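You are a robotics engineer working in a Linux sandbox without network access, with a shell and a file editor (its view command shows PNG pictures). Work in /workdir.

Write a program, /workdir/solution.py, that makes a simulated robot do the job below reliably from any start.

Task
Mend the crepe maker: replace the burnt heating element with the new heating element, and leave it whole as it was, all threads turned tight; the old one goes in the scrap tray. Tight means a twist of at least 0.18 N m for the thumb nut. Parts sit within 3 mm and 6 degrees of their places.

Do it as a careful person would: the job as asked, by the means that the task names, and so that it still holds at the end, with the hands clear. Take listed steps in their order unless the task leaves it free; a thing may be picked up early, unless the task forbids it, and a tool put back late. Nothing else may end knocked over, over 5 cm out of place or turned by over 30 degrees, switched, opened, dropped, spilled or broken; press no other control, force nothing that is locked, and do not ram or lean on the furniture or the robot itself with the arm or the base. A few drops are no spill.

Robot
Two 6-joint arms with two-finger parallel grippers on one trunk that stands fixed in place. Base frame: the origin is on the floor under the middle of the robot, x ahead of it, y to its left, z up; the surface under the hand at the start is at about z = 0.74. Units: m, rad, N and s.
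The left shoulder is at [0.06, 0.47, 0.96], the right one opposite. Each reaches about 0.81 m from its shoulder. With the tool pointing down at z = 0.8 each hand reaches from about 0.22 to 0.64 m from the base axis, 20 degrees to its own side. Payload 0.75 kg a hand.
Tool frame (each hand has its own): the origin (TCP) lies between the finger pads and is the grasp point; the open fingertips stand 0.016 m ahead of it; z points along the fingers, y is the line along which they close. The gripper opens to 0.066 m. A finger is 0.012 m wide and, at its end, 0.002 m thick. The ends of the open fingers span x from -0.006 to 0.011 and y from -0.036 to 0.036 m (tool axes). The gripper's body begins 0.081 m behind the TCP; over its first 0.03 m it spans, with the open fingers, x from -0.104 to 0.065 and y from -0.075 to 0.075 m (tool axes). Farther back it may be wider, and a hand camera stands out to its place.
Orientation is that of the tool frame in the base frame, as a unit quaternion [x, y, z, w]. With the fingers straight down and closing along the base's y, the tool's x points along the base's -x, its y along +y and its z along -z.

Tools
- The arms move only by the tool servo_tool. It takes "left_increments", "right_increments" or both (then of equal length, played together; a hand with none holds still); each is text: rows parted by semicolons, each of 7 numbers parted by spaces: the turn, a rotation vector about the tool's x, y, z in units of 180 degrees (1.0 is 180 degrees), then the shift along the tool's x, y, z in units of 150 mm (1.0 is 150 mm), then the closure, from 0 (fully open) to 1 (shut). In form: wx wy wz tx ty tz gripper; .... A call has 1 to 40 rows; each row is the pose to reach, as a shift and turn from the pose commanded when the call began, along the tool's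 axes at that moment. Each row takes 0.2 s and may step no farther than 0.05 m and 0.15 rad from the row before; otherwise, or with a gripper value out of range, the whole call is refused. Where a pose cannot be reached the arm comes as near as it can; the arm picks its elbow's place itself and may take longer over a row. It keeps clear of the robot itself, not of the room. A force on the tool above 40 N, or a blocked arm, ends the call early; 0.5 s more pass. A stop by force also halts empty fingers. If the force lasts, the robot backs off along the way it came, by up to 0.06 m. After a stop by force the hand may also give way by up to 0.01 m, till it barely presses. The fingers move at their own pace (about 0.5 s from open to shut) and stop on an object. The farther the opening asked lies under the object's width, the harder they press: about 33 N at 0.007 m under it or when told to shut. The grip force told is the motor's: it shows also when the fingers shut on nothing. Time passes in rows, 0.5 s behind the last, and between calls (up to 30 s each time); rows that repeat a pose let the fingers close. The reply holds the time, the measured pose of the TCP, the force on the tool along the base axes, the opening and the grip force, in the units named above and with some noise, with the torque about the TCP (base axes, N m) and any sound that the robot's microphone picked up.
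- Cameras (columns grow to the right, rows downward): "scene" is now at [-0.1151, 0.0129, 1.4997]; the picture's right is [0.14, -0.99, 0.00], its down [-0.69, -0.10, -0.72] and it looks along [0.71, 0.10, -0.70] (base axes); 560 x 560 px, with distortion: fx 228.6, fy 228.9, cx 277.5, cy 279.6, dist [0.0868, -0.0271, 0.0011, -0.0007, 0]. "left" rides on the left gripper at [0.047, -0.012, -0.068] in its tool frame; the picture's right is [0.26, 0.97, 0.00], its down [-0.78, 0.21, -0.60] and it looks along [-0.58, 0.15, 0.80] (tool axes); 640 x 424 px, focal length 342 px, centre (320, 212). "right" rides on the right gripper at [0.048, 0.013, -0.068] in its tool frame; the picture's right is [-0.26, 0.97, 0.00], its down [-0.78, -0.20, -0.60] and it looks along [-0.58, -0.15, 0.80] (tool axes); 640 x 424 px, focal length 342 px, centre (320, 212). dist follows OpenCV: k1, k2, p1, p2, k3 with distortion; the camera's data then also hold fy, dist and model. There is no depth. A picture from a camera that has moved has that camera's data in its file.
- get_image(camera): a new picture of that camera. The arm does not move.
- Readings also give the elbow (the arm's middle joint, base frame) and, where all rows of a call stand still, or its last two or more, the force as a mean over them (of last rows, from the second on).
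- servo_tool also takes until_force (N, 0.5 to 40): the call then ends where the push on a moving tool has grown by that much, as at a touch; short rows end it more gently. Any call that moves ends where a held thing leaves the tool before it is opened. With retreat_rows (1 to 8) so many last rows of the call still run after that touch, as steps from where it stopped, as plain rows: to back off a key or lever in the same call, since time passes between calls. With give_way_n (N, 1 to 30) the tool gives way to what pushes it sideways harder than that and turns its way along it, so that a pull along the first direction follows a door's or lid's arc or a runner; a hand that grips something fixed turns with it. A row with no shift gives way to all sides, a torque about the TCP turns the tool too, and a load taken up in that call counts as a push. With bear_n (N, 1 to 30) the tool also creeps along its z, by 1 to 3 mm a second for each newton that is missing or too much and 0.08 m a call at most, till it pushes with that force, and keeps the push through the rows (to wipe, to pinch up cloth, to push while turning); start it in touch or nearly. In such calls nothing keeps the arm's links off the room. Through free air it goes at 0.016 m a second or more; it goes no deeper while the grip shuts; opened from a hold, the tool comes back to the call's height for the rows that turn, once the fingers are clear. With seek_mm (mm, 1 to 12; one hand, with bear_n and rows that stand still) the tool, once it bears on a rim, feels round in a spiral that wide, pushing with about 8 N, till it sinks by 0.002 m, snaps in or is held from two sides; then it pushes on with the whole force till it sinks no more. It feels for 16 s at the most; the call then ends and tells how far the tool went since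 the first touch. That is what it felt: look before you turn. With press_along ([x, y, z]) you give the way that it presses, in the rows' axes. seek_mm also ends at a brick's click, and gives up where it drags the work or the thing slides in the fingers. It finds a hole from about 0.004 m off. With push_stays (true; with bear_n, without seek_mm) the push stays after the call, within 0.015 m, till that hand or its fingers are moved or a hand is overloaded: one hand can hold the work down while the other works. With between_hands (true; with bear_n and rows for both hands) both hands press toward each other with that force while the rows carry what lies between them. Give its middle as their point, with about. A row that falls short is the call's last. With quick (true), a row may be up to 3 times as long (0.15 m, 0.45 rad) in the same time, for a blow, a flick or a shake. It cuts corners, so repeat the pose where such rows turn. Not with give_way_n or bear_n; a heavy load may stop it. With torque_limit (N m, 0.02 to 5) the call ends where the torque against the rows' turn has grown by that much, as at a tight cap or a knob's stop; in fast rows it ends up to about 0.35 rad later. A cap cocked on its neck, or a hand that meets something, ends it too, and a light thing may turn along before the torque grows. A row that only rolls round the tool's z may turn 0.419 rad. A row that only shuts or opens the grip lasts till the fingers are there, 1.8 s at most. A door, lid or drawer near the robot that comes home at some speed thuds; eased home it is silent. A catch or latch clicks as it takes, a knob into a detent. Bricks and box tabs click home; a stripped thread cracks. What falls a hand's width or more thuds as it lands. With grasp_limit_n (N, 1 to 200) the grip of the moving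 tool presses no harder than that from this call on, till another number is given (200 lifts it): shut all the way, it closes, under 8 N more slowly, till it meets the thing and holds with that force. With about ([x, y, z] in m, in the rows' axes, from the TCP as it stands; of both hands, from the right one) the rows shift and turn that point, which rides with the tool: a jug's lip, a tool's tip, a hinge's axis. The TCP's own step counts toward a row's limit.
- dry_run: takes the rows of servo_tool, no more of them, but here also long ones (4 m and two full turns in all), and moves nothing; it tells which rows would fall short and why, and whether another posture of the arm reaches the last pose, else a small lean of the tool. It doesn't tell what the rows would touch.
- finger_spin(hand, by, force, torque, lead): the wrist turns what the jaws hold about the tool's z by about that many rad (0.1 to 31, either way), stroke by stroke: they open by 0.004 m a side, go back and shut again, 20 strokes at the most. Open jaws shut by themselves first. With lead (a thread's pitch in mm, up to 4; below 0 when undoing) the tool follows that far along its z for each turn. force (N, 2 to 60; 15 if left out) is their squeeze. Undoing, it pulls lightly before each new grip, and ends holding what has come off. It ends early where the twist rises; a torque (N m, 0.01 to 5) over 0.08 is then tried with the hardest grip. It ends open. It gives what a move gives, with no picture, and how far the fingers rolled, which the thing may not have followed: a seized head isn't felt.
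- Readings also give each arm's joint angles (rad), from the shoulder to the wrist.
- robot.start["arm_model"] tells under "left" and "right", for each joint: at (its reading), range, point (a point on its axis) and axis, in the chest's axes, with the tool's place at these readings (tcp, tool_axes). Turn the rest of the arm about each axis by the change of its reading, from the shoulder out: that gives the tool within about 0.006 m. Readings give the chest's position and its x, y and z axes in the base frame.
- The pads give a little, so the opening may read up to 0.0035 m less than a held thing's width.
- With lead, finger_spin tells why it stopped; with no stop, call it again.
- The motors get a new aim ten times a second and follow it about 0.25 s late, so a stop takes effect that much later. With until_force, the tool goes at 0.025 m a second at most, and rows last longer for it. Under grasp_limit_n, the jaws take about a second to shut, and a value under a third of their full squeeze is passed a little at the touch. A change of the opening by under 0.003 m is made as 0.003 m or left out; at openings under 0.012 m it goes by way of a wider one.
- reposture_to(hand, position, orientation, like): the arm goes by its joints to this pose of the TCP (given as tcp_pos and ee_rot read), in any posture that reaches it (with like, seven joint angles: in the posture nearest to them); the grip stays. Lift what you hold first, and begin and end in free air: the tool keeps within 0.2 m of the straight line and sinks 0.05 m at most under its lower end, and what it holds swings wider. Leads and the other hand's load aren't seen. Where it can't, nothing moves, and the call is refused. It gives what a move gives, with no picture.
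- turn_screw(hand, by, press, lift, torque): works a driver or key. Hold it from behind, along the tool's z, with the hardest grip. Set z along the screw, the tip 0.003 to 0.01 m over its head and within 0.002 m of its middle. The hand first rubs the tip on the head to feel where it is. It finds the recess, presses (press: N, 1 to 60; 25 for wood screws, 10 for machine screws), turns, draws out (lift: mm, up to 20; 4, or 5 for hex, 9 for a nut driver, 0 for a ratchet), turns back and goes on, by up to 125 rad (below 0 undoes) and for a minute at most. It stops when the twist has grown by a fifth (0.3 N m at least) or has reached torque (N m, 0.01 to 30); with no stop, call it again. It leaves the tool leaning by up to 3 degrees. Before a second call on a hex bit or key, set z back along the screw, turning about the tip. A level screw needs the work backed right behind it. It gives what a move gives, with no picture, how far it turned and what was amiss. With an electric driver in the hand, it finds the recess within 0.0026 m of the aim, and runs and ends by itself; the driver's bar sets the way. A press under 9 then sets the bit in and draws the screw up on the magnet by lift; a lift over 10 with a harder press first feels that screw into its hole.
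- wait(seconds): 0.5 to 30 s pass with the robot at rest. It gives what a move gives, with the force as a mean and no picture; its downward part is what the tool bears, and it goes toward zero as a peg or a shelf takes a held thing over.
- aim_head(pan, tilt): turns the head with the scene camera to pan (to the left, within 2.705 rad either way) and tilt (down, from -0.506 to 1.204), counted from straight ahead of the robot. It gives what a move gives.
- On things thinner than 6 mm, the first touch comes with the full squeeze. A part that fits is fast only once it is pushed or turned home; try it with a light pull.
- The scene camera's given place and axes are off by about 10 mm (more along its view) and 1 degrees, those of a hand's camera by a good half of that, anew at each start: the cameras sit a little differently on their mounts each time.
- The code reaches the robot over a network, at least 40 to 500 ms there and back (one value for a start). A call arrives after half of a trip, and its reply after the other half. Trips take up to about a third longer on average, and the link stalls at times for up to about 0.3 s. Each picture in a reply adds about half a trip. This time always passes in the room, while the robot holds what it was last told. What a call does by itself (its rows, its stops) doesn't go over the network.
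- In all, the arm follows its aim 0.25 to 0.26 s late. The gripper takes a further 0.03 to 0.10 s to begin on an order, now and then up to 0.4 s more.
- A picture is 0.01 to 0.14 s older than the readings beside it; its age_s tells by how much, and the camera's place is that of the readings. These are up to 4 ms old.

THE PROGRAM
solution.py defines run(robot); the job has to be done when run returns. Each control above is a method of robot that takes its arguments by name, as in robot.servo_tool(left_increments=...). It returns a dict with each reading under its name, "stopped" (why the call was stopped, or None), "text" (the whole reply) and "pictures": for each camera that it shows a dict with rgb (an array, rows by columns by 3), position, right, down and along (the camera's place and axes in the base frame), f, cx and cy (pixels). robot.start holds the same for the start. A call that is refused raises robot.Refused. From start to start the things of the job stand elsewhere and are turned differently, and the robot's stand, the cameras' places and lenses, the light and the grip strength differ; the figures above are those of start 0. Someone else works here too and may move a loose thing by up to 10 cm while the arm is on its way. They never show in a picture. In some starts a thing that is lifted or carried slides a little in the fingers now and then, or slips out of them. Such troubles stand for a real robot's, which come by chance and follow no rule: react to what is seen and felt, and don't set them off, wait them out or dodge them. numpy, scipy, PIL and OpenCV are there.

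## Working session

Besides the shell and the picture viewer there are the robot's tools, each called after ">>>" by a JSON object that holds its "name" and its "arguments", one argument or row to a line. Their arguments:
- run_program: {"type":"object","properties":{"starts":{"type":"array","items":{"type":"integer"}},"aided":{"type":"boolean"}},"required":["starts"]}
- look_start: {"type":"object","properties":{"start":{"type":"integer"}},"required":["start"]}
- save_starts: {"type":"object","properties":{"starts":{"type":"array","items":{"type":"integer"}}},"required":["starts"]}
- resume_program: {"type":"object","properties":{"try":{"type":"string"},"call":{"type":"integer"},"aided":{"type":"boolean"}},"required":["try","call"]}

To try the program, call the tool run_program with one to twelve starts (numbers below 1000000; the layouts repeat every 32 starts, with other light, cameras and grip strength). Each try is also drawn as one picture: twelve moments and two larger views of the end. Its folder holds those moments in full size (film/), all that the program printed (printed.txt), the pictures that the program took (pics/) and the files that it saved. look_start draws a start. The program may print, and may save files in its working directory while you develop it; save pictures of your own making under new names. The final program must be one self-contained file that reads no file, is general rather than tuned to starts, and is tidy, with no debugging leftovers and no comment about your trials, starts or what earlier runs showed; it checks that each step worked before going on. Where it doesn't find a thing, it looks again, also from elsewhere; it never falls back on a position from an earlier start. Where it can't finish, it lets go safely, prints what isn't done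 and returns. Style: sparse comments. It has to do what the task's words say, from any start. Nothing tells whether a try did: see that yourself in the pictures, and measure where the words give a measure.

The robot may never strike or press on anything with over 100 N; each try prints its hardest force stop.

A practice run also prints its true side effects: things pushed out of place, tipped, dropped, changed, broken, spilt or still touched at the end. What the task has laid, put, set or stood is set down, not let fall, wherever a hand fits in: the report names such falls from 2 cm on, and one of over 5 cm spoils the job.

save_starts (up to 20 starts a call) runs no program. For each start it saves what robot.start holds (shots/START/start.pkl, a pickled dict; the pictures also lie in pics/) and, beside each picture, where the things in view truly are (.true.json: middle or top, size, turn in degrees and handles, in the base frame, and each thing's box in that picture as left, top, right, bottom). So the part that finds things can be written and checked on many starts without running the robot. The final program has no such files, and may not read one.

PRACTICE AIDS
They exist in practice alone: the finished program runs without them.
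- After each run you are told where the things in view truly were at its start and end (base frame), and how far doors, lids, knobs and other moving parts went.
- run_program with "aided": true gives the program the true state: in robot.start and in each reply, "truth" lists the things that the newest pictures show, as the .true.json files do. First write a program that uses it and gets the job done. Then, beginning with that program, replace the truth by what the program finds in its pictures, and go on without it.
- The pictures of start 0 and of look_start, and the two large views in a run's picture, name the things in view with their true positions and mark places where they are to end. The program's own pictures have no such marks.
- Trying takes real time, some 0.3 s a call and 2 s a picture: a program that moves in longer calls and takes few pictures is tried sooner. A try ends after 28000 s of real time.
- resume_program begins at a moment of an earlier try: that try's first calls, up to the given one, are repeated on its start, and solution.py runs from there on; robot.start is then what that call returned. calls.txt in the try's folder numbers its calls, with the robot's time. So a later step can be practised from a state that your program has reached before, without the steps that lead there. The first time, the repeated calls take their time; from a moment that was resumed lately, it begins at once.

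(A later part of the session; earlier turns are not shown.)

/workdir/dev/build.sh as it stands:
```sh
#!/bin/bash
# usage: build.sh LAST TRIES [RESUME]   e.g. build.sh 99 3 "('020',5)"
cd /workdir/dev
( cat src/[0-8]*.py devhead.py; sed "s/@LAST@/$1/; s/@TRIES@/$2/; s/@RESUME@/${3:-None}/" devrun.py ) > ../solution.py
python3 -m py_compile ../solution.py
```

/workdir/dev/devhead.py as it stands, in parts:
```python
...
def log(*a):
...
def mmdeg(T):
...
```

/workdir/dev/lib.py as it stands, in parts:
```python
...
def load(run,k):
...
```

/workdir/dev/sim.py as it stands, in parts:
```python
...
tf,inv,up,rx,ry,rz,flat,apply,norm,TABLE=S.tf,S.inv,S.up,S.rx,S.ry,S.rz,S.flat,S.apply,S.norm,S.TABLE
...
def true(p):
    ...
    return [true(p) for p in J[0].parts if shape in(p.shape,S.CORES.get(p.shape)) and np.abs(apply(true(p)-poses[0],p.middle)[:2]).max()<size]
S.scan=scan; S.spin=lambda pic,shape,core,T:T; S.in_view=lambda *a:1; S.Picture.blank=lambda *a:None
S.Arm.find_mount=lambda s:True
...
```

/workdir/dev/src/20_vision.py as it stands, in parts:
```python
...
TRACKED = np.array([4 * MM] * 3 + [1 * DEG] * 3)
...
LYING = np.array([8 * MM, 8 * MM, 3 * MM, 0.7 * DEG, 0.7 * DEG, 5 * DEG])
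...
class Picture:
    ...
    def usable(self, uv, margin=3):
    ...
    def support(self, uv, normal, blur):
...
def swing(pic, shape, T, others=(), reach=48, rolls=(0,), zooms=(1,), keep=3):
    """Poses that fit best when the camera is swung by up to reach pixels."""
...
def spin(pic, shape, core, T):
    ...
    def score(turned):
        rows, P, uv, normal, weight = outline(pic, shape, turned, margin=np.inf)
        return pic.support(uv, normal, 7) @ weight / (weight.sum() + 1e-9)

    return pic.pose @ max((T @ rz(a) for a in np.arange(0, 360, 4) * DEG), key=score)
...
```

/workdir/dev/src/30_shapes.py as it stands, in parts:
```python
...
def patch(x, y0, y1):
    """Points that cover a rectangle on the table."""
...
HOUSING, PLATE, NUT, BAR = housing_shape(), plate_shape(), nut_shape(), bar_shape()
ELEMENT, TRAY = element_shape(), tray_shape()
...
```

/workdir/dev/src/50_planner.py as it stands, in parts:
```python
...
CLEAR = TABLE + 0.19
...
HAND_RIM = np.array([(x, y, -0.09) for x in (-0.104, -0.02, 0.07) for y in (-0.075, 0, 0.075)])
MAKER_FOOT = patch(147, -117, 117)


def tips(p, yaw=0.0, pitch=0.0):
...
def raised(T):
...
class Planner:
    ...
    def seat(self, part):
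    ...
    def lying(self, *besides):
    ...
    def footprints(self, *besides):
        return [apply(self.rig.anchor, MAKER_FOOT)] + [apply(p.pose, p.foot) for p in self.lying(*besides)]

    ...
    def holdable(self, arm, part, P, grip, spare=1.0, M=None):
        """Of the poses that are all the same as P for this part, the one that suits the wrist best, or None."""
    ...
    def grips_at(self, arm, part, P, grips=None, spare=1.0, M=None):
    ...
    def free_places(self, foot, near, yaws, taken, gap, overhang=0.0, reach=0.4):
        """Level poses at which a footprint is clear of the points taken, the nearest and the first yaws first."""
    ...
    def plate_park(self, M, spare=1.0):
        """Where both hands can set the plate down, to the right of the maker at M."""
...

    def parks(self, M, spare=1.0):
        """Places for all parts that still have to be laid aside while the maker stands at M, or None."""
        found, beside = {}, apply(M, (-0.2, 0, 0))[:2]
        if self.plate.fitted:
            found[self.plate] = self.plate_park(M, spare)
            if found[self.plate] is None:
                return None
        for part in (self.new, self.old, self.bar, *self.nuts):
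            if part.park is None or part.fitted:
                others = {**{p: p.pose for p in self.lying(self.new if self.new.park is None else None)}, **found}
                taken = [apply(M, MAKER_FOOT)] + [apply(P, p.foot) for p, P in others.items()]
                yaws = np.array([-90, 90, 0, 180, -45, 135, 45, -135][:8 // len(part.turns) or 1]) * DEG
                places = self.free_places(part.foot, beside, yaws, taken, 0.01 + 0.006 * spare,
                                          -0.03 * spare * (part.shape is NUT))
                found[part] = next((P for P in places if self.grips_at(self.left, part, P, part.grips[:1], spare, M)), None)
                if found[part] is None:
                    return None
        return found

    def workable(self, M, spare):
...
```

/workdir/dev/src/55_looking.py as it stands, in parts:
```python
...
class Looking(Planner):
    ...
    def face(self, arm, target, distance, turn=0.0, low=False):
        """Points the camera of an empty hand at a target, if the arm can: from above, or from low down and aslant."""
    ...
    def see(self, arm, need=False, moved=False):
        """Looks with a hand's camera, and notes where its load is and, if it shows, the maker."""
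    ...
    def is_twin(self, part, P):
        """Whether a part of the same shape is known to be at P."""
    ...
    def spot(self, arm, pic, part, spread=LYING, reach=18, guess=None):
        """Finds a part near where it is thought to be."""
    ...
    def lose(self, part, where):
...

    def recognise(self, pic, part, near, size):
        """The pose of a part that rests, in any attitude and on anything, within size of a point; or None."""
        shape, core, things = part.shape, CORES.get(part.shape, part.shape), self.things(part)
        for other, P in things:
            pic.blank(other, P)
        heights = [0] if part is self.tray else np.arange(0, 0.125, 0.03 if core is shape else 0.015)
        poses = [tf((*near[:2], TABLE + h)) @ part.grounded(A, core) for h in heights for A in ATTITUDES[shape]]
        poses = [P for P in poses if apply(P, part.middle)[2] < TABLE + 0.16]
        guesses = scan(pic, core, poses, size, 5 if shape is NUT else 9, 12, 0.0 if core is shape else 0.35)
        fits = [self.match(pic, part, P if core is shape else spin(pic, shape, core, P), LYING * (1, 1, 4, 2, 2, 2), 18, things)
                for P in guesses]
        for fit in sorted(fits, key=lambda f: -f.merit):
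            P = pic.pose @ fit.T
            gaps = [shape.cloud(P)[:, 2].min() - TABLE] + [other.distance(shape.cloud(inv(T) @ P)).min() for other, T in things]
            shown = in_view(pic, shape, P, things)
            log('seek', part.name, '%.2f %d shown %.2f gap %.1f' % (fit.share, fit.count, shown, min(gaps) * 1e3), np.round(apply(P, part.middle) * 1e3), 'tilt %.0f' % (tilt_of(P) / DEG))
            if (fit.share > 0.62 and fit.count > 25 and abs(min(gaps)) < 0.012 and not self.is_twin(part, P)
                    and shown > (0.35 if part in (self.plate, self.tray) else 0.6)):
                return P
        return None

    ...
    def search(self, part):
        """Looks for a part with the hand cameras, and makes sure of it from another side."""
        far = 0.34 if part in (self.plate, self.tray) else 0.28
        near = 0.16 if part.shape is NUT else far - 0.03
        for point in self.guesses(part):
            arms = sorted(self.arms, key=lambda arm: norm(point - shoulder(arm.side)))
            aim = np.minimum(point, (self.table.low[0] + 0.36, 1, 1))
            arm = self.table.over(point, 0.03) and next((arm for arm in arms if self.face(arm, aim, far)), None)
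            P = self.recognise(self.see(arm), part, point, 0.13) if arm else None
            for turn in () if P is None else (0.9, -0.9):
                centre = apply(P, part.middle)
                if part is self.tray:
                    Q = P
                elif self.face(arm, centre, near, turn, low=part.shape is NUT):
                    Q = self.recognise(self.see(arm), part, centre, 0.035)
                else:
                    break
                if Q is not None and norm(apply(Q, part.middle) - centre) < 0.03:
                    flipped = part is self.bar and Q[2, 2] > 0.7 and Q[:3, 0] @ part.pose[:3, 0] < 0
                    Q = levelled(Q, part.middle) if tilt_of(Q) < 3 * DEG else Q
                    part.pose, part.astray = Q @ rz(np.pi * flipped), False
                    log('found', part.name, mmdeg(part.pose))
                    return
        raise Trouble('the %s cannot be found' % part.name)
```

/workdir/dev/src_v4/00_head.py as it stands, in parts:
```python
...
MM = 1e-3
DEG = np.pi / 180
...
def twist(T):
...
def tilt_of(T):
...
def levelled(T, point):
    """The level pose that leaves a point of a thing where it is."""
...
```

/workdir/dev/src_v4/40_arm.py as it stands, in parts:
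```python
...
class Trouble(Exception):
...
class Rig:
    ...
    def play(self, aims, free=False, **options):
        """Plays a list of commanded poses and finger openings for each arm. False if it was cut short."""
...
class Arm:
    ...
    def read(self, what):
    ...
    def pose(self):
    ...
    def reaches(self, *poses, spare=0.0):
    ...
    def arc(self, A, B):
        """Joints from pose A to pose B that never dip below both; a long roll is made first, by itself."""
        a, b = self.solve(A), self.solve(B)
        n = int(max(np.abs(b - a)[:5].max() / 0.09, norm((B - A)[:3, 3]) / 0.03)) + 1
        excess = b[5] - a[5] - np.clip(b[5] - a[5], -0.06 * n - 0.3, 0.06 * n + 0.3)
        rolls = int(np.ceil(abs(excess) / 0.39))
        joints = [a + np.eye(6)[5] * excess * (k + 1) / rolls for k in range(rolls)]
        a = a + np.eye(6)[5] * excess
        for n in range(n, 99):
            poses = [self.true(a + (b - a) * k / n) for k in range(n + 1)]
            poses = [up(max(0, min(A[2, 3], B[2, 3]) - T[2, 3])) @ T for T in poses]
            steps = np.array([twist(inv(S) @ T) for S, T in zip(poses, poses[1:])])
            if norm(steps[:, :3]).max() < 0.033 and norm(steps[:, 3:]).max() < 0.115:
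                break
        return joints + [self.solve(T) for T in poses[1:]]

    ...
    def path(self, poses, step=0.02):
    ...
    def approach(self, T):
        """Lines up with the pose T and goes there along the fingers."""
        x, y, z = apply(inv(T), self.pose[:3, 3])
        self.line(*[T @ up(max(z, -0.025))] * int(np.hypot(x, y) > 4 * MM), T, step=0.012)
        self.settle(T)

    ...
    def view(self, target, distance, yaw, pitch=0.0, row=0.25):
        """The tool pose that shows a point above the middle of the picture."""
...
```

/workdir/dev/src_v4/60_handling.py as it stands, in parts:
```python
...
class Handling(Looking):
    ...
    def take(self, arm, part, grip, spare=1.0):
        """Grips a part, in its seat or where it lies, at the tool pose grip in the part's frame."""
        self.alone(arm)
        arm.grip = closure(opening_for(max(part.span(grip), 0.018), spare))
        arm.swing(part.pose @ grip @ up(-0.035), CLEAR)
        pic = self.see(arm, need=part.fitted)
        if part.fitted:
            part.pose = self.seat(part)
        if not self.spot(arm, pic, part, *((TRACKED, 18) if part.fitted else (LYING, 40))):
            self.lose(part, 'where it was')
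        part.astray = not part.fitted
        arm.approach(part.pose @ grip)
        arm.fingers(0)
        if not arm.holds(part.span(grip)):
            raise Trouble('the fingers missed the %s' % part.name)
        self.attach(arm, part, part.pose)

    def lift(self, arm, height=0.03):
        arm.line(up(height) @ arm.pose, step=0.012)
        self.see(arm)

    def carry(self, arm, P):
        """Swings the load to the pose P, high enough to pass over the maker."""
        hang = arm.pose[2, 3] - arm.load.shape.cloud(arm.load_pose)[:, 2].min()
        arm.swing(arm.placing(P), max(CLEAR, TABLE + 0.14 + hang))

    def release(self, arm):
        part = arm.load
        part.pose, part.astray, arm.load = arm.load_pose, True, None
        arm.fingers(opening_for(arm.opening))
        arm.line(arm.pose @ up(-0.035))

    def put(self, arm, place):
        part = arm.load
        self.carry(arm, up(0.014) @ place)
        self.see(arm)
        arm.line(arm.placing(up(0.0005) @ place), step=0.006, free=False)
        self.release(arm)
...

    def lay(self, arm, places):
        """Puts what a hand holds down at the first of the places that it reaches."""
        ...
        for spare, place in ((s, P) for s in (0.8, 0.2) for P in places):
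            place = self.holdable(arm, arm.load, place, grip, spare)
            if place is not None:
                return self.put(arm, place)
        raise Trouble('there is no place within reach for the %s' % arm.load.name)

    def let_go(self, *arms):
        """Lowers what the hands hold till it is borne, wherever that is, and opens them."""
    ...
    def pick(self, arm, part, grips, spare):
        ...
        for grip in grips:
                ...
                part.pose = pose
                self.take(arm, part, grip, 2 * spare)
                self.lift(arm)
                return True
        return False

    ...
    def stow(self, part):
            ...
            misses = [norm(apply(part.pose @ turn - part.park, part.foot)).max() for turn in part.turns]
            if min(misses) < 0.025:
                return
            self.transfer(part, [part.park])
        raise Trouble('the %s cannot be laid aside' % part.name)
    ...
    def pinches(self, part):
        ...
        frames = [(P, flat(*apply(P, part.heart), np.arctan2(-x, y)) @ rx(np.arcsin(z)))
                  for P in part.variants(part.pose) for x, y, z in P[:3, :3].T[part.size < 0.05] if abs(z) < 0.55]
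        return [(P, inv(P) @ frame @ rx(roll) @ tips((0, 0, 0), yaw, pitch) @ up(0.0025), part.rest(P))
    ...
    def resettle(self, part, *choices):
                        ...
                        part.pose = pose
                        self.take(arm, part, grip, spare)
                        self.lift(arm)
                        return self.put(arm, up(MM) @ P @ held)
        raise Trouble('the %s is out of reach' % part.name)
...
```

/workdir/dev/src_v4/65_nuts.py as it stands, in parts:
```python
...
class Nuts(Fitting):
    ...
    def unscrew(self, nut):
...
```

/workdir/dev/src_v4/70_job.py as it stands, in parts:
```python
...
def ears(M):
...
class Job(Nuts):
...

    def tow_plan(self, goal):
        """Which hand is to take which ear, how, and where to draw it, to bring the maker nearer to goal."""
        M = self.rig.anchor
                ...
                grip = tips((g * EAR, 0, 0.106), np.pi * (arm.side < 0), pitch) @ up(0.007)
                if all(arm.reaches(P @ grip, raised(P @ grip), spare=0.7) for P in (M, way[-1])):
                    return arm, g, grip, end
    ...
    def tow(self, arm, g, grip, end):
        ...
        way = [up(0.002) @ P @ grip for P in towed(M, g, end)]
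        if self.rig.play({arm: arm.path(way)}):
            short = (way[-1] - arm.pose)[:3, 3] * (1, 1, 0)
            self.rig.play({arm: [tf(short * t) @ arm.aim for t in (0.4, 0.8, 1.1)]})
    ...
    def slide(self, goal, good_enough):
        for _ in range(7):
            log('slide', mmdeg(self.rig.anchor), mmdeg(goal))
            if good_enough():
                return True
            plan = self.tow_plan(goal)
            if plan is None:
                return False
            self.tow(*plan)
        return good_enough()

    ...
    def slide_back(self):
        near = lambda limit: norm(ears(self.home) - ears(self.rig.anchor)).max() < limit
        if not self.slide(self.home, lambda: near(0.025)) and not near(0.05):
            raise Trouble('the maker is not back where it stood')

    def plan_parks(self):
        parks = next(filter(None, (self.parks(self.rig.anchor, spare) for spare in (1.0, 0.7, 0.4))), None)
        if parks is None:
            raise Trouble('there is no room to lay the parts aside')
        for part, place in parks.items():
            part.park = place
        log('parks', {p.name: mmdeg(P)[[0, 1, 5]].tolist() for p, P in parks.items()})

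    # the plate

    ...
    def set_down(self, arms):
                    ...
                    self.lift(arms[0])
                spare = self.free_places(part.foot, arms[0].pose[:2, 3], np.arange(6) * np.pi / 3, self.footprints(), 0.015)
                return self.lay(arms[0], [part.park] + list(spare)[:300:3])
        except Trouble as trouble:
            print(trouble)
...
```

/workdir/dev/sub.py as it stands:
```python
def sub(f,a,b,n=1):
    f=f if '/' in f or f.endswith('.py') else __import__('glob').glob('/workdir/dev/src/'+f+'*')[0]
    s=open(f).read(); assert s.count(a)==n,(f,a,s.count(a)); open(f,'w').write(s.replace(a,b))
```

View /workdir/pics/a.png

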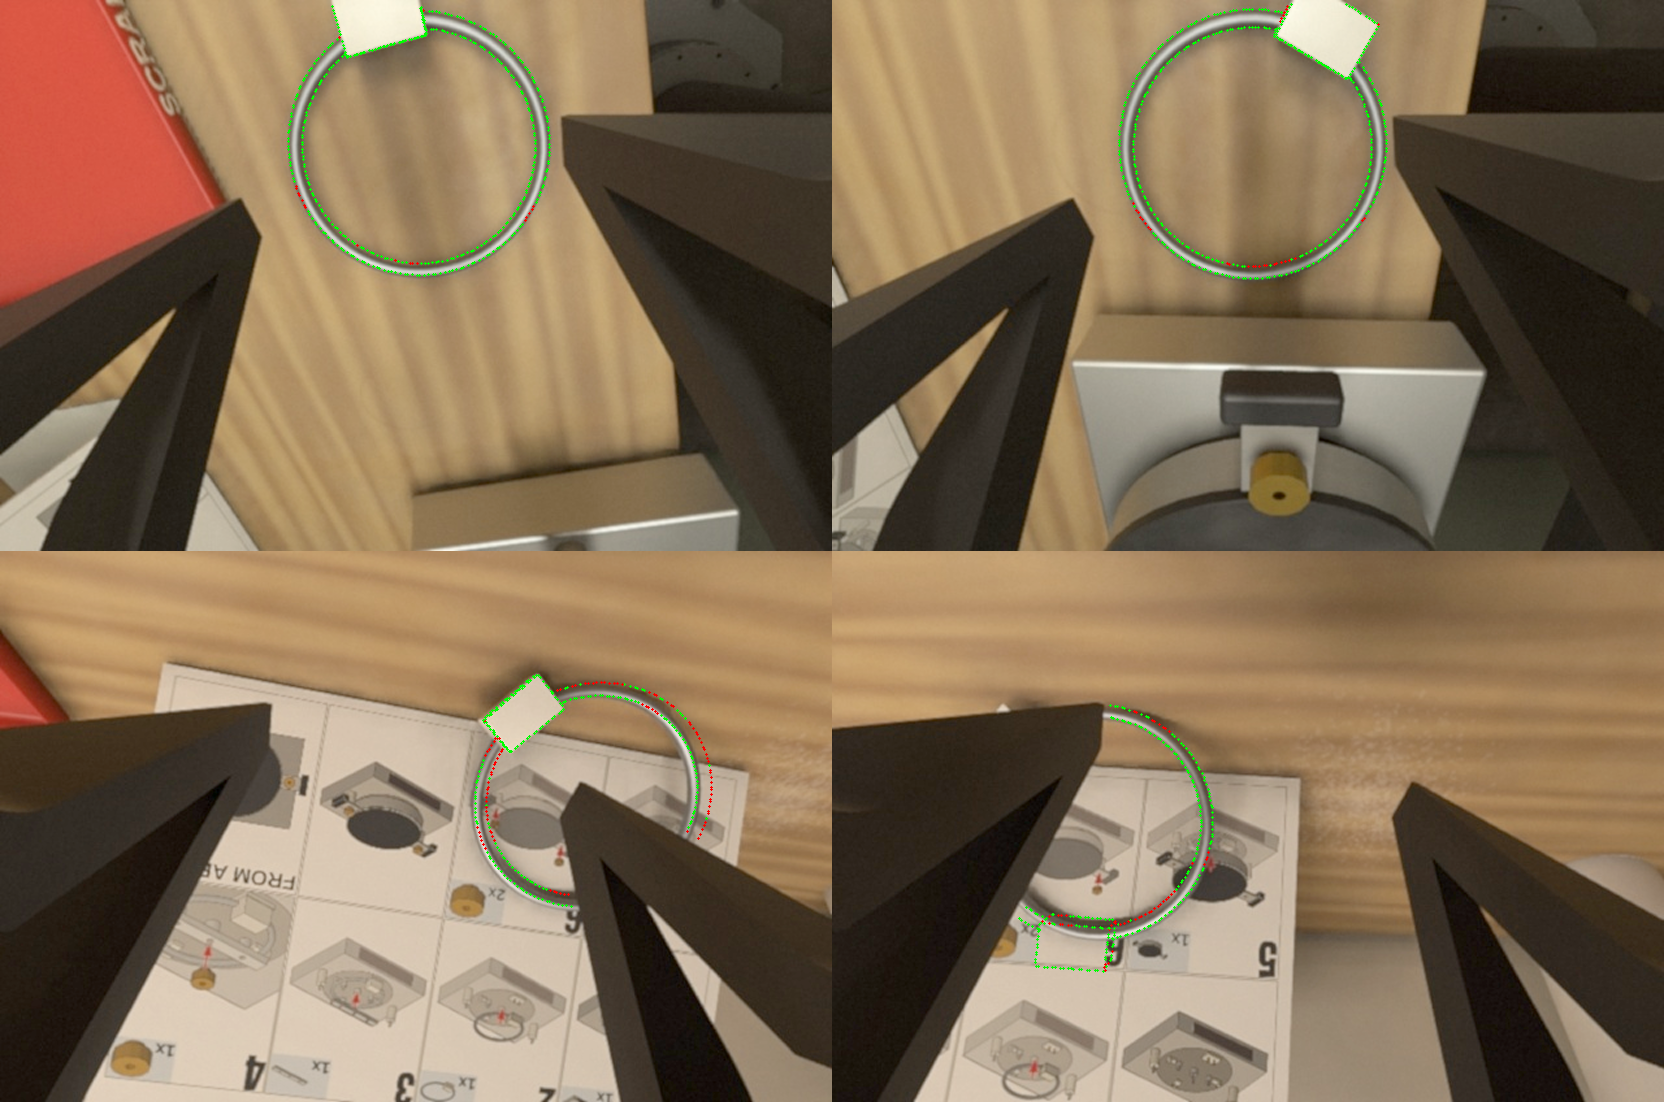

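```bash
cd /workdir/dev; cat > /tmp/e.py <<'E'
from sub import sub
sub('20','''        return pic.support(uv, normal, 7) @ weight / (weight.sum() + 1e-9)
''','''        return (pic.support(uv, normal, 7) - 0.25 * pic.usable(uv)) @ weight / (weight.sum() + 1e-9)
''')
sub('55','''    def recognise(self, pic, part, near, size):
        """The pose of a part that rests, in any attitude and on anything, within size of a point; or None."""''','''    def recognise(self, pic, part, near, size, least=0.35):
        """The pose of a part that rests, in any attitude and on anything, within size of a point; or None.
        least is the share of it that has to be in view."""''')
sub('55','''            if (fit.share > 0.62 and fit.count > 25 and abs(min(gaps)) < 0.012 and not self.is_twin(part, P)
                    and shown > (0.35 if part in (self.plate, self.tray) else 0.6)):
                return P
''','''            if (fit.share > (0.62 if part in (self.plate, self.tray) else 0.68) and fit.count > 25 and shown > least
                    and -0.02 < min(gaps) < 0.014 and not self.is_twin(part, P)):
                return P
''')
sub('55','''        far = 0.34 if part in (self.plate, self.tray) else 0.28
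        near = 0.16 if part.shape is NUT else far - 0.03
''','''        far, near = {NUT: (0.28, 0.16), BAR: (0.28, 0.25), ELEMENT: (0.32, 0.3)}.get(part.shape, (0.34, 0.31))
        mark = part.heart if part.shape is ELEMENT else part.middle
''')
sub('55','''            for turn in () if P is None else (0.9, -0.9):
                centre = apply(P, part.middle)
                if part is self.tray:
                    Q = P
                elif self.face(arm, centre, near, turn, low=part.shape is NUT):
                    Q = self.recognise(self.see(arm), part, centre, 0.035)
                else:
                    break
                if Q is not None and norm(apply(Q, part.middle) - centre) < 0.03:
                    flipped = part is self.bar and Q[2, 2] > 0.7 and Q[:3, 0] @ part.pose[:3, 0] < 0
                    Q = levelled(Q, part.middle) if tilt_of(Q) < 3 * DEG else Q
                    part.pose, part.astray = Q @ rz(np.pi * flipped), False
                    log('found', part.name, mmdeg(part.pose))
                    return
''','''            for turn in () if P is None else (0.9, -0.9, 0.2):
                centre = apply(P, part.middle)
                if part is self.tray:
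                    Q = P
                elif self.face(arm, centre, near, turn, low=part.shape is NUT):
                    Q = self.recognise(self.see(arm), part, centre, 0.035, 0.35 if part is self.plate else 0.6)
                else:
                    break
                if Q is not None and norm(apply(Q - P, mark)) < 0.03:
                    flipped = part is self.bar and Q[2, 2] > 0.7 and Q[:3, 0] @ part.pose[:3, 0] < 0
                    Q = levelled(Q, part.middle) if tilt_of(Q) < 3 * DEG else Q
                    part.pose, part.astray = Q @ rz(np.pi * flipped), False
                    log('found', part.name, mmdeg(part.pose))
                    return
                P = P if Q is None else Q
''')
# A: the handles overhang
sub('50','''MAKER_FOOT = patch(147, -117, 117)
''','''MAKER_FOOT = patch(147, -117, 117)
MAKER_SHADE = np.vstack([MAKER_FOOT, patch(177, -28, 28)])
''')
sub('50','''return [apply(self.rig.anchor, MAKER_FOOT)] + [apply(p.pose, p.foot) for p in self.lying(*besides)]''','''return [apply(self.rig.anchor, MAKER_SHADE)] + [apply(p.pose, p.foot) for p in self.lying(*besides)]''')
sub('50','''    def parks(self, M, spare=1.0):
        """Places for all parts that still have to be laid aside while the maker stands at M, or None."""
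        found, beside = {}, apply(M, (-0.2, 0, 0))[:2]
        if self.plate.fitted:
            found[self.plate] = self.plate_park(M, spare)
            if found[self.plate] is None:
                return None
        for part in (self.new, self.old, self.bar, *self.nuts):
            if part.park is None or part.fitted:
                others = {**{p: p.pose for p in self.lying(self.new if self.new.park is None else None)}, **found}
                taken = [apply(M, MAKER_FOOT)] + [apply(P, p.foot) for p, P in others.items()]
                yaws = np.array([-90, 90, 0, 180, -45, 135, 45, -135][:8 // len(part.turns) or 1]) * DEG
                places = self.free_places(part.foot, beside, yaws, taken, 0.01 + 0.006 * spare,
                                          -0.03 * spare * (part.shape is NUT))
                found[part] = next((P for P in places if self.grips_at(self.left, part, P, part.grips[:1], spare, M)), None)
                if found[part] is None:
                    return None
        return found
''','''    def parks(self, M, spare, stray=None):
        """Places for a stray part and for all that still have to be laid aside while the maker stands at M, or None."""
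        found, beside = {}, apply(M, (-0.2, 0, 0))[:2]
        if self.plate.fitted and self.old.fitted:
            found[self.plate] = self.plate_park(M, spare)
            if found[self.plate] is None:
                return None
        wanted = [p for p in (self.new, self.old, self.bar, *self.nuts)
                  if p.park is None or p is stray or (p.fitted and self.old.fitted)]
        for part in wanted:
            others = {**{p: p.pose for p in self.lying(*wanted)}, **found}
            taken = [apply(M, MAKER_SHADE)] + [apply(P, p.foot) for p, P in others.items()]
            yaws = np.array([-90, 90, 0, 180, -45, 135, 45, -135][:8 // len(part.turns) or 1]) * DEG
            places = self.free_places(part.foot, beside, yaws, taken, 0.01 + 0.006 * spare, -0.03 * spare * (part.shape is NUT))
            found[part] = next((P for P in places if self.grips_at(self.left, part, P, part.grips[:1], spare, M)), None)
            if found[part] is None:
                return None
        return found

    def plan_parks(self, stray=None):
        parks = next(filter(None, (self.parks(self.rig.anchor, spare, stray) for spare in (1.0, 0.7, 0.4))), {})
        for part, place in parks.items():
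            part.park = place
        log('parks', {p.name: mmdeg(P)[[0, 1, 5]].tolist() for p, P in parks.items()})
        if self.plate.park is None:
            raise Trouble('there is no room to lay the parts aside')
''')
sub('70','''    def plan_parks(self):
        parks = next(filter(None, (self.parks(self.rig.anchor, spare) for spare in (1.0, 0.7, 0.4))), None)
        if parks is None:
            raise Trouble('there is no room to lay the parts aside')
        for part, place in parks.items():
            part.park = place
        log('parks', {p.name: mmdeg(P)[[0, 1, 5]].tolist() for p, P in parks.items()})

''','')
sub('70','''        if part.fitted:
            if part.shape is NUT:
                self.unscrew(part)''','''        if part.fitted:
            self.plan_parks()
            if part.shape is NUT:
                self.unscrew(part)''')
sub('60','''            if min(misses) < 0.025:
                return
''','''            if min(misses) < 0.015:
                return
            self.plan_parks(part)
''')
# B, C, D, G
sub('60','''        arm.swing(part.pose @ grip @ up(-0.035), CLEAR)
        pic = self.see(arm, need=part.fitted)
        if part.fitted:
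            part.pose = self.seat(part)
        if not self.spot(arm, pic, part, *((TRACKED, 18) if part.fitted else (LYING, 40))):
            self.lose(part, 'where it was')
        part.astray = not part.fitted
''','''        arm.swing(part.pose @ grip @ up(-0.042), CLEAR)
        for last in (False, False, True):
            pic = self.see(arm, need=part.fitted)
            if part.fitted:
                part.pose = self.seat(part)
            if not self.spot(arm, pic, part, *((TRACKED, 18) if part.fitted else (LYING, 40))):
                self.lose(part, 'where it was')
            miss = twist(inv(part.pose @ grip) @ arm.pose)
            if last or (norm(miss[:2]) < 0.006 and norm(miss[3:]) < 0.12):
                break
            arm.line(part.pose @ grip @ up(-0.038))
        part.astray = not part.fitted
''')
sub('60','''        arm.line(up(height) @ arm.pose, step=0.012)
        self.see(arm)

''','''        arm.line(up(height) @ arm.pose, step=0.012)
        self.see(arm)

    def take_up(self, arm, part, grip, spare):
        """Takes and lifts a part that lies loose; one that sits badly in the fingers is set back."""
        self.take(arm, part, grip, spare)
        self.lift(arm)
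        x, y, z = apply(inv(arm.pose) @ arm.load_pose - inv(grip), part.heart)
        if abs(x) > 0.013 or z > 0.009:
            self.let_go(arm)
            raise Trouble('the %s sat badly in the fingers' % part.name)

''')
sub('60','''                self.take(arm, part, grip, 2 * spare)
                self.lift(arm)
''','''                self.take_up(arm, part, grip, 2 * spare)
''')
sub('60','''                        self.take(arm, part, grip, spare)
                        self.lift(arm)
''','''                        self.take_up(arm, part, grip, spare)
''')
sub('60','''        self.carry(arm, up(0.014) @ place)
        self.see(arm)
''','''        self.carry(arm, up(0.016) @ place)
        if arm.read('force')[2] > 14:
            raise Trouble('the %s has come down on something' % part.name)
        self.see(arm)
''')
sub('60','''            place = self.holdable(arm, arm.load, place, grip, spare)
            if place is not None:
                return self.put(arm, place)
''','''            over = self.holdable(arm, arm.load, up(0.005) @ place, grip, spare)
            if over is not None:
                return self.put(arm, up(-0.005) @ over)
''')
sub('60','''if abs(z) < 0.55]''','''if abs(z) < 0.75]''')
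sub('70','''                spare = self.free_places(part.foot, arms[0].pose[:2, 3], np.arange(6) * np.pi / 3, self.footprints(), 0.015)
                return self.lay(arms[0], [part.park] + list(spare)[:300:3])
''','''                P = arms[0].load_pose
                free = self.free_places(part.foot, P[:2, 3], np.arange(6) * np.pi / 3, self.footprints() + [apply(P, part.foot)], 0.015)
                return self.lay(arms[0], [part.park] * int(norm((P - part.park)[:2, 3]) > 0.04) + list(free)[:300:3])
''')
sub('40','''        self.line(*[T @ up(max(z, -0.025))] * int(np.hypot(x, y) > 4 * MM), T, step=0.012)
''','''        if np.hypot(x, y) > 6 * MM:
            self.line(T @ up(z), step=0.012)
        self.line(*[T @ up(max(z, -0.025))] * int(np.hypot(x, y) > 3 * MM), T, step=0.012)
''')
# E, H
sub('40','''        """Joints from pose A to pose B that never dip below both; a long roll is made first, by itself."""''','''        """Joints from pose A to pose B: straight for a load if the arm can, else an arc that never dips below both.
        A long roll is made first, by itself."""''')
sub('40','''        joints = [a + np.eye(6)[5] * excess * (k + 1) / rolls for k in range(rolls)]
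        a = a + np.eye(6)[5] * excess
        for n in range(n, 99):
            poses = [self.true(a + (b - a) * k / n) for k in range(n + 1)]
            poses = [up(max(0, min(A[2, 3], B[2, 3]) - T[2, 3])) @ T for T in poses]
''','''        joints = [a + np.eye(6)[5] * excess * k / rolls for k in range(rolls + 1)] if rolls else []
        a = a + np.eye(6)[5] * excess
        middle = apply(inv(self.pose) @ self.load_pose, self.load.middle) if self.load else np.zeros(3)
        for n in range(n, 99):
            poses = [self.true(a + (b - a) * k / n) for k in range(n + 1)]
            line = np.linspace(apply(poses[0], middle), apply(B, middle), n + 1)
            direct = [tf(p - apply(T, middle)) @ T for p, T in zip(line, poses)]
            if self.load and self.reaches(*direct, spare=-0.3):
                poses = direct
            else:
                poses = [up(max(0, min(A[2, 3], B[2, 3]) - T[2, 3])) @ T for T in poses]
''')
# I
sub('70','''    def tow_plan(self, goal):
        """Which hand is to take which ear, how, and where to draw it, to bring the maker nearer to goal."""''','''    def tow_plan(self, goal, futile):
        """Which hand is to take which ear, how, and where to draw it, to bring the maker nearer to goal."""''')
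sub('70','''                if all(arm.reaches(P @ grip, raised(P @ grip), spare=0.7) for P in (M, way[-1])):''','''                if (arm, g) not in futile and all(arm.reaches(P @ grip, raised(P @ grip), spare=0.7) for P in (M, way[-1])):''')
sub('70','''        if self.rig.play({arm: arm.path(way)}):
''','''        if self.rig.play({arm: arm.path(way)}) and norm(np.array(arm.read('force'))) < 33:
''')
sub('70','''        for _ in range(7):
            log('slide', mmdeg(self.rig.anchor), mmdeg(goal))
            if good_enough():
                return True
            plan = self.tow_plan(goal)
            if plan is None:
                return False
            self.tow(*plan)
''','''        futile = []
        for _ in range(7):
            log('slide', mmdeg(self.rig.anchor), mmdeg(goal))
            if good_enough():
                return True
            plan, before = self.tow_plan(goal, futile), ears(self.rig.anchor)
            if plan is None:
                return False
            self.tow(*plan)
            if norm(ears(self.rig.anchor) - before).max() < 0.008:
                futile.append(plan[:2])
''')
sub('70','''near(0.025)) and not near(0.05)''','''near(0.03)) and not near(0.05)''')
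sub('sim.py','S.in_view=lambda *a:1','S.in_view=lambda *a:1')
E
python3 - < /tmp/e.py; ./build.sh 99 6; (OMP_NUM_THREADS=1 timeout 560 python3 t14.py miss FALSE | grep -v "new -- " | tail -70)
```

```text
016_start65 14 new ok 8.2s err 3 tilt 2 true tilt 0 px [293. 112.]
016_start65 15 new ok 8.5s err 4 tilt 1 true tilt 0 px [318. 116.]
016_start65 20 new ok 8.5s err 4 tilt 2 true tilt 0 px [329. 120.]
016_start65 21 new ok 8.4s err 3 tilt 2 true tilt 0 px [323. 120.]
016_start65 29 new ok 7.8s err 8 tilt 46 true tilt 47 px [250. 352.]
016_start65 31 new ok 4.7s err 5 tilt 37 true tilt 47 px [268. 218.]
016_start65 35 new ok 6.2s err 4 tilt 44 true tilt 47 px [448. 192.]
016_start65 37 new ok 7.2s err 11 tilt 48 true tilt 47 px [197. 209.]
016_start68 14 new ok 7.7s err 10 tilt 0 true tilt 0 px [335. 116.]
016_start68 15 new ok 8.8s err 9 tilt 0 true tilt 0 px [338. 127.]
016_start68 18 new ok 8.0s err 7 tilt 0 true tilt 0 px [345. 125.]
016_start68 19 new ok 9.4s err 8 tilt 0 true tilt 0 px [335. 133.]
016_start68 112 burnt ok 7.9s err 5 tilt 4 true tilt 5 px [283. 119.]
016_start68 113 burnt ok 6.7s err 5 tilt 5 true tilt 5 px [328. 117.]
016_start70 14 new ok 7.9s err 13 tilt 0 true tilt 0 px [348. 133.]
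016_start70 15 new ok 8.5s err 12 tilt 1 true tilt 0 px [342. 112.]
016_start70 24 new ok 7.3s err 8 tilt 0 true tilt 0 px [331. 127.]
016_start70 25 new ok 7.9s err 6 tilt 0 true tilt 0 px [315. 118.]
016_start70 94 burnt ok 7.9s err 6 tilt 0 true tilt 0 px [335. 136.]
016_start70 95 burnt ok 7.7s err 6 tilt 0 true tilt 0 px [328. 114.]
016_start69 11 new ok 7.5s err 6 tilt 0 true tilt 0 px [332. 139.]
016_start69 12 new ok 7.8s err 8 tilt 2 true tilt 0 px [318. 122.]
016_start69 18 new ok 7.9s err 11 tilt 1 true tilt 0 px [245.  43.]
016_start69 20 new ok 7.8s err 6 tilt 1 true tilt 0 px [328. 137.]
016_start69 21 new ok 8.2s err 7 tilt 0 true tilt 0 px [320. 112.]
016_start69 30 new ok 7.0s err 12 tilt 53 true tilt 52 px [345. 129.]
016_start69 37 new FALSE 7.6s err 40 tilt 40 true tilt 52 px [241. 102.]
       seek new element 0.69 185 shown 0.36 gap -15.7 [565. 359. 784.] tilt 40
016_start69 38 new ok 7.2s err 13 tilt 52 true tilt 52 px [226. 203.]
016_start69 39 new miss 7.1s  true tilt 52 px [430. 210.]
       seek new element 0.52 193 shown 0.87 gap 1.6 [658. 306. 795.] tilt 38
       seek new element 0.52 135 shown 0.49 gap 3.3 [651. 195. 808.] tilt 64
       seek new element 0.48 168 shown 0.68 gap -0.2 [651. 301. 829.] tilt 23
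016_start69 40 new miss 7.0s  true tilt 52 px [437. 119.]
       seek new element 0.49 206 shown 1.00 gap 0.4 [708. 288. 776.] tilt 23
       seek new element 0.38 80 shown 0.32 gap 33.1 [701. 196. 837.] tilt 63
       seek new element 0.44 182 shown 1.00 gap 6.2 [715. 273. 767.] tilt 11
016_start69 41 new miss 7.7s  true tilt 52 px [209.  74.]
       seek new element 0.71 110 shown 0.19 gap -4.0 [573. 371. 785.] tilt 43
       seek new element 0.59 116 shown 0.27 gap -8.5 [568. 365. 776.] tilt 33
       seek new element 0.59 105 shown 0.21 gap -25.1 [559. 358. 777.] tilt 18
016_start69 65 new FALSE 6.1s err 424 tilt 68 true tilt 52 px [ 1561. -4679.]
       seek new element 0.68 150 shown 0.61 gap -11.1 [748.  -3. 796.] tilt 68
016_start69 70 new FALSE 5.9s err 389 tilt 65 true tilt 52 px [1785. -318.]
       seek new element 0.69 164 shown 0.63 gap -6.8 [771.  41. 806.] tilt 65
016_start69 76 new miss 8.6s  true tilt 52 px [528. 104.]
       seek new element 0.50 196 shown 0.96 gap -7.7 [701. 185. 764.] tilt 24
       seek new element 0.50 245 shown 0.92 gap 40.7 [743. 172. 837.] tilt 11
       seek new element 0.44 186 shown 1.00 gap 18.1 [753. 236. 791.] tilt 27
016_start69 104 new FALSE 3.1s err 402 tilt 70 true tilt 52 px [1248. -228.]
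       seek new element 0.65 138 shown 0.89 gap 10.5 [1043.  221.  819.] tilt 71
       seek new element 0.71 104 shown 0.43 gap -10.3 [953. 231. 797.] tilt 70
016_start69 112 new FALSE 5.1s err 424 tilt 67 true tilt 52 px [ 10036. -56452.]
       seek new element 0.70 158 shown 0.60 gap -6.6 [747.  -4. 799.] tilt 67
Counter({'--': 41, 'ok': 27, 'FALSE': 5, 'miss': 4})
```

```bash
cd /workdir/dev; cat > /tmp/e.py <<'E'
from sub import sub
sub('60','if min(misses) < 0.015:','if min(misses) < 0.025:')
sub('60','if abs(x) > 0.013 or z > 0.009:','if abs(x) > 0.013 or z > 0.002 + 0.28 * part.size[2]:')
E
python3 - < /tmp/e.py; ./build.sh 99 6; export OMP_NUM_THREADS=1; time (seq 0 31 | timeout 570 xargs -P2 -I{} python3 sim.py {} 2>&1 | cut -c1-200)
```

```text
end 433 725.5999999999997 7
0 left out: [] 726 s [433] [161] 0 drops cpu 7
end 431 721.4999999999999 7
1 left out: [] 721 s [431] [160] 0 drops cpu 7
end 432 722.1999999999996 7
2 left out: [] 722 s [432] [162] 0 drops cpu 7
end 460 782.7999999999994 7
3 left out: [] 783 s [460] [166] 0 drops cpu 7
end 431 721.4999999999997 6
5 left out: [] 721 s [431] [160] 0 drops cpu 7
end 432 718.7999999999997 7
4 left out: [] 719 s [432] [160] 0 drops cpu 8
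end 437 723.1999999999996 6
6 left out: [] 723 s [437] [163] 0 drops cpu 7
end 435 728.0999999999998 9
7 left out: [] 728 s [435] [160] 0 drops cpu 10
end 433 719.1999999999999 7
8 left out: [] 719 s [433] [161] 0 drops cpu 7
end 450 764.9999999999997 6
9 left out: [] 765 s [450] [162] 0 drops cpu 7
end 456 779.5999999999992 8
10 left out: [] 780 s [456] [164] 0 drops cpu 8
end 449 748.6999999999995 7
11 left out: [] 749 s [449] [162] 0 drops cpu 8
end 433 715.3999999999997 7
12 left out: [] 715 s [433] [161] 0 drops cpu 7
end 426 721.1999999999997 10
13 left out: [] 721 s [426] [158] 0 drops cpu 11
end 431 720.6000000000003 7
14 left out: [] 721 s [431] [159] 0 drops cpu 7
end 454 756.7999999999996 9
15 left out: [] 757 s [454] [164] 0 drops cpu 10
end 440 725.8999999999996 9
16 left out: [] 726 s [440] [161] 0 drops cpu 9
end 420 706.8999999999999 7
18 left out: [] 707 s [420] [157] 0 drops cpu 7
end 464 764.3999999999996 8
17 left out: [] 764 s [464] [166] 0 drops cpu 9
end 434 725.5999999999996 7
19 left out: [] 726 s [434] [162] 0 drops cpu 8
end 430 721.3000000000001 8
20 left out: [] 721 s [430] [159] 0 drops cpu 9
end 434 729.5999999999999 7
22 left out: [] 730 s [434] [158] 0 drops cpu 7
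end 482 792.4999999999993 10
21 left out: [] 792 s [482] [169] 0 drops cpu 10
end 407 677.8 7
23 left out: [] 678 s [407] [153] 0 drops cpu 7
end 451 758.2999999999997 10
24 left out: [] 758 s [451] [162] 0 drops cpu 10
end 433 722.9999999999995 7
25 left out: [] 723 s [433] [161] 0 drops cpu 8
end 437 730.6999999999998 8
26 left out: [] 731 s [437] [162] 0 drops cpu 8
end 426 722.1999999999999 7
27 left out: [] 722 s [426] [158] 0 drops cpu 8
end 434 722.8999999999999 7
28 left out: [] 723 s [434] [161] 0 drops cpu 8
end 431 720.6999999999996 7
29 left out: [] 721 s [431] [160] 0 drops cpu 8
end 407 663.5999999999997 7
30 left out: [] 664 s [407] [155] 0 drops cpu 7
end 432 712.7999999999996 7
31 left out: [] 713 s [432] [158] 0 drops cpu 8
real	2m17.077s
user	4m19.193s
sys	0m3.667s
```

```bash
cd /workdir/dev; export OMP_NUM_THREADS=1; for s in 0 3 7 12 13 21 26; do grep parks /tmp/sim_start$s/log.txt | sed -n '1p;$p' | sed 's/ thumb nut//g; s/ element//g; s/\.[0-9]//g; s/[,'"'"']//g'; done; time (seq 0 31 | timeout 570 xargs -P2 -I{} python3 sim.py {} 0.25 2>&1 | grep -v "^end" | cut -c1-200)
```

```text
parks {plate: [355 -200 -90] new: [415 505 90] burnt: [535 625 -90] clamp bar: [280 505 -90] left: [400 505 -90] right: [520 430 -90] inner: [340 610 -90]}
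parks {burnt: [535 625 -90]}
parks {plate: [355 -200 -90] new: [415 505 90] burnt: [610 445 -90] clamp bar: [280 505 -90] left: [400 505 -90] right: [520 580 -90] inner: [340 610 -90]}
parks {burnt: [610 445 -90]}
parks {plate: [460 -230 -82] new: [430 490 90] burnt: [625 475 -45] clamp bar: [490 595 0] left: [430 475 -90] right: [610 355 -90] inner: [610 490 -90]}
parks {burnt: [550 610 -90]}
parks {plate: [355 -245 -90] new: [400 460 90] burnt: [550 565 -90] clamp bar: [295 535 -90] left: [385 460 -90] right: [535 400 -90] inner: [370 580 -90]}
parks {burnt: [550 565 -90]}
parks {plate: [370 -245 -90] new: [325 460 90] burnt: [520 430 0] clamp bar: [385 565 0] left: [325 460 -90] right: [505 430 -90] inner: [520 280 -90]}
parks {burnt: [490 550 -90]}
parks {plate: [460 -200 -82] new: [475 505 90] burnt: [595 625 -90] clamp bar: [625 460 -135] left: [460 505 -90] right: [430 625 -90] inner: [610 610 -90]}
parks {burnt: [595 625 -90]}
parks {plate: [355 -260 -90] new: [460 445 90] burnt: [325 535 135] clamp bar: [505 565 0] left: [445 445 -90] right: [325 520 -90] inner: [340 400 -90]}
parks {burnt: [325 535 135]}
1 left out: [] 920 s [559] [192] 4 drops cpu 12
0 left out: [] 937 s [548] [198] 3 drops cpu 12
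2 left out: [] 904 s [549] [194] 1 drops cpu 9
3 left out: [] 864 s [511] [182] 5 drops cpu 12
4 !! plug the new element in: the new element is out of reach (call 250)
4 !! plug the new element in: the new element is out of reach (call 251)
4 !! plug the new element in: the new element is out of reach (call 252)
4 !! plug the new element in: the new element is out of reach (call 253)
4 !! plug the new element in: the new element is out of reach (call 254)
4 left out: ['new element', 'left thumb nut', 'right thumb nut', 'plate', 'inner thumb nut', 'clamp bar'] 479 s [254] [83] 1 drops cpu 8
5 left out: [] 989 s [594] [211] 4 drops cpu 12
6 left out: [] 1107 s [671] [230] 3 drops cpu 12
7 left out: [] 994 s [598] [207] 4 drops cpu 13
8 left out: [] 832 s [503] [183] 3 drops cpu 10
9 left out: [] 944 s [545] [192] 2 drops cpu 10
10 left out: [] 1069 s [626] [221] 6 drops cpu 13
11 left out: [] 1193 s [718] [244] 7 drops cpu 14
12 left out: [] 1104 s [654] [225] 5 drops cpu 13
14 left out: [] 838 s [484] [176] 4 drops cpu 9
13 left out: [] 1048 s [622] [220] 3 drops cpu 15
16 left out: [] 1079 s [643] [220] 4 drops cpu 15
15 !! screw the inner thumb nut tight: the inner thumb nut is out of reach (call 356)
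15 !! screw the inner thumb nut tight: the inner thumb nut is out of reach (call 358)
15 !! screw the inner thumb nut tight: the inner thumb nut is out of reach (call 359)
15 !! screw the inner thumb nut tight: the inner thumb nut is out of reach (call 360)
15 !! screw the inner thumb nut tight: the inner thumb nut is out of reach (call 361)
15 left out: ['left thumb nut', 'right thumb nut', 'plate', 'inner thumb nut'] 623 s [361] [120] 2 drops cpu 16
18 left out: [] 779 s [464] [171] 1 drops cpu 7
17 left out: [] 956 s [588] [201] 5 drops cpu 11
19 left out: [] 782 s [473] [170] 0 drops cpu 9
20 !! take the inner thumb nut off: the inner thumb nut is out of reach (call 237)
20 !! take the inner thumb nut off: the inner thumb nut is out of reach (call 239)
20 !! take the inner thumb nut off: the inner thumb nut is out of reach (call 240)
20 !! take the inner thumb nut off: the inner thumb nut is out of reach (call 241)
20 !! take the inner thumb nut off: the inner thumb nut is out of reach (call 242)
20 left out: ['new element', 'left thumb nut', 'right thumb nut', 'plate', 'inner thumb nut'] 504 s [242] [83] 4 drops cpu 16
21 left out: [] 976 s [596] [205] 3 drops cpu 11
22 !! take the left thumb nut off: the left thumb nut is out of reach (call 82)
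22 !! take the left thumb nut off: the left thumb nut is out of reach (call 83)
22 !! take the left thumb nut off: the left thumb nut is out of reach (call 84)
22 !! take the left thumb nut off: the left thumb nut is out of reach (call 85)
22 !! take the left thumb nut off: the left thumb nut is out of reach (call 86)
22 left out: ['new element', 'left thumb nut'] 180 s [86] [28] 1 drops cpu 4
23 left out: [] 845 s [485] [176] 4 drops cpu 10
24 left out: [] 1131 s [679] [231] 6 drops cpu 15
25 left out: [] 1065 s [642] [221] 9 drops cpu 13
26 !! take the right thumb nut off: the right thumb nut is out of reach (call 142)
26 !! take the right thumb nut off: the right thumb nut is out of reach (call 143)
26 !! take the right thumb nut off: the right thumb nut is out of reach (call 144)
26 !! take the right thumb nut off: the right thumb nut is out of reach (call 145)
26 !! take the right thumb nut off: the right thumb nut is out of reach (call 146)
26 left out: ['new element', 'left thumb nut', 'right thumb nut'] 298 s [146] [49] 3 drops cpu 8
27 left out: [] 878 s [511] [185] 4 drops cpu 11
28 left out: [] 1034 s [634] [222] 4 drops cpu 11
29 left out: [] 1100 s [659] [228] 6 drops cpu 13
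30 left out: [] 937 s [532] [191] 5 drops cpu 11
31 left out: [] 839 s [509] [180] 1 drops cpu 9
real	3m13.676s
user	6m7.071s
sys	0m3.655s
```

```bash
cd /workdir/dev; for s in 4 15 20 22 26; do echo == $s; grep "DROP\|found" /tmp/sim_start$s/log.txt | tail -2; grep "^parks" /tmp/sim_start$s/log.txt | head -1 | sed 's/ thumb nut//g; s/ element//g; s/\.[0-9]//g; s/[,'"'"']//g'; grep "^slide" /tmp/sim_start$s/log.txt | tail -1;  grep "^table \[" /tmp/sim_start$s/log.txt | tail -1; done
```

```text
== 4
DROP new element [-254.   37.    4.] tilt 0
found new element [499.1 482.5 739.5   0.    0.  -21.2]
parks {plate: [415 -200 -90] new: [460 505 90] burnt: [580 625 -90] clamp bar: [595 430 -90] left: [445 505 -90] right: [370 595 -90] inner: [595 610 -90]}
slide [428.3 235.3 740.   -0.   -0.  -97.8] [430. 235. 740.  -0.  -0. -97.]
table [ 0.3  -0.63] [1.095 0.74 ] []
== 15
DROP inner thumb nut [-38.  19.  66.] tilt 180
found inner thumb nut [445.7 269.7 818.1 -46.9 173.8  -0. ]
parks {plate: [415 -200 -90] new: [460 505 90] burnt: [580 625 -90] clamp bar: [595 430 -90] left: [445 505 -90] right: [370 595 -90] inner: [595 610 -90]}
slide [ 419.7  236.8  740.    -0.    -0.  -101.6] [430. 235. 740.  -0.  -0. -97.]
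table [ 0.3  -0.67] [1.095 0.72 ] []
== 20
DROP inner thumb nut [59. 16. 79.] tilt 180
found inner thumb nut [402.8 170.3 831.1 112.9 140.2  -0. ]
parks {plate: [355 -215 -90] new: [445 505 90] burnt: [550 640 -90] clamp bar: [325 475 -45] left: [430 490 -90] right: [325 565 -90] inner: [535 415 -90]}
slide [ 401.4  231.5  740.    -0.    -0.  -104.3] [385. 235. 740.  -0.  -0. -97.]
table [ 0.245 -0.64 ] [1.095 0.75 ] []
== 22
DROP left thumb nut [-179.   26.   14.] tilt 46
found left thumb nut [411.8 411.7 745.5   9.7  45.1 -23. ]
parks {plate: [355 -200 -90] new: [400 505 90] burnt: [520 625 -90] clamp bar: [535 430 -90] left: [385 505 -90] right: [310 595 -90] inner: [595 490 -90]}
slide [ 362.7  236.   740.    -0.    -0.  -100.1] [370. 235. 740.  -0.  -0. -97.]
table [ 0.235 -0.605] [1.095 0.79 ] []
== 26
DROP right thumb nut [175.  -3.  14.] tilt 46
found right thumb nut [347.1  13.9 745.5  -1.1  45.8   2.6]
parks {plate: [355 -260 -90] new: [460 445 90] burnt: [325 535 135] clamp bar: [505 565 0] left: [445 445 -90] right: [325 520 -90] inner: [340 400 -90]}
slide [ 395.7  184.4  740.    -0.    -0.  -102.4] [385. 190. 740.  -0.  -0. -97.]
table [ 0.24  -0.775] [1.095 0.655] []
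```

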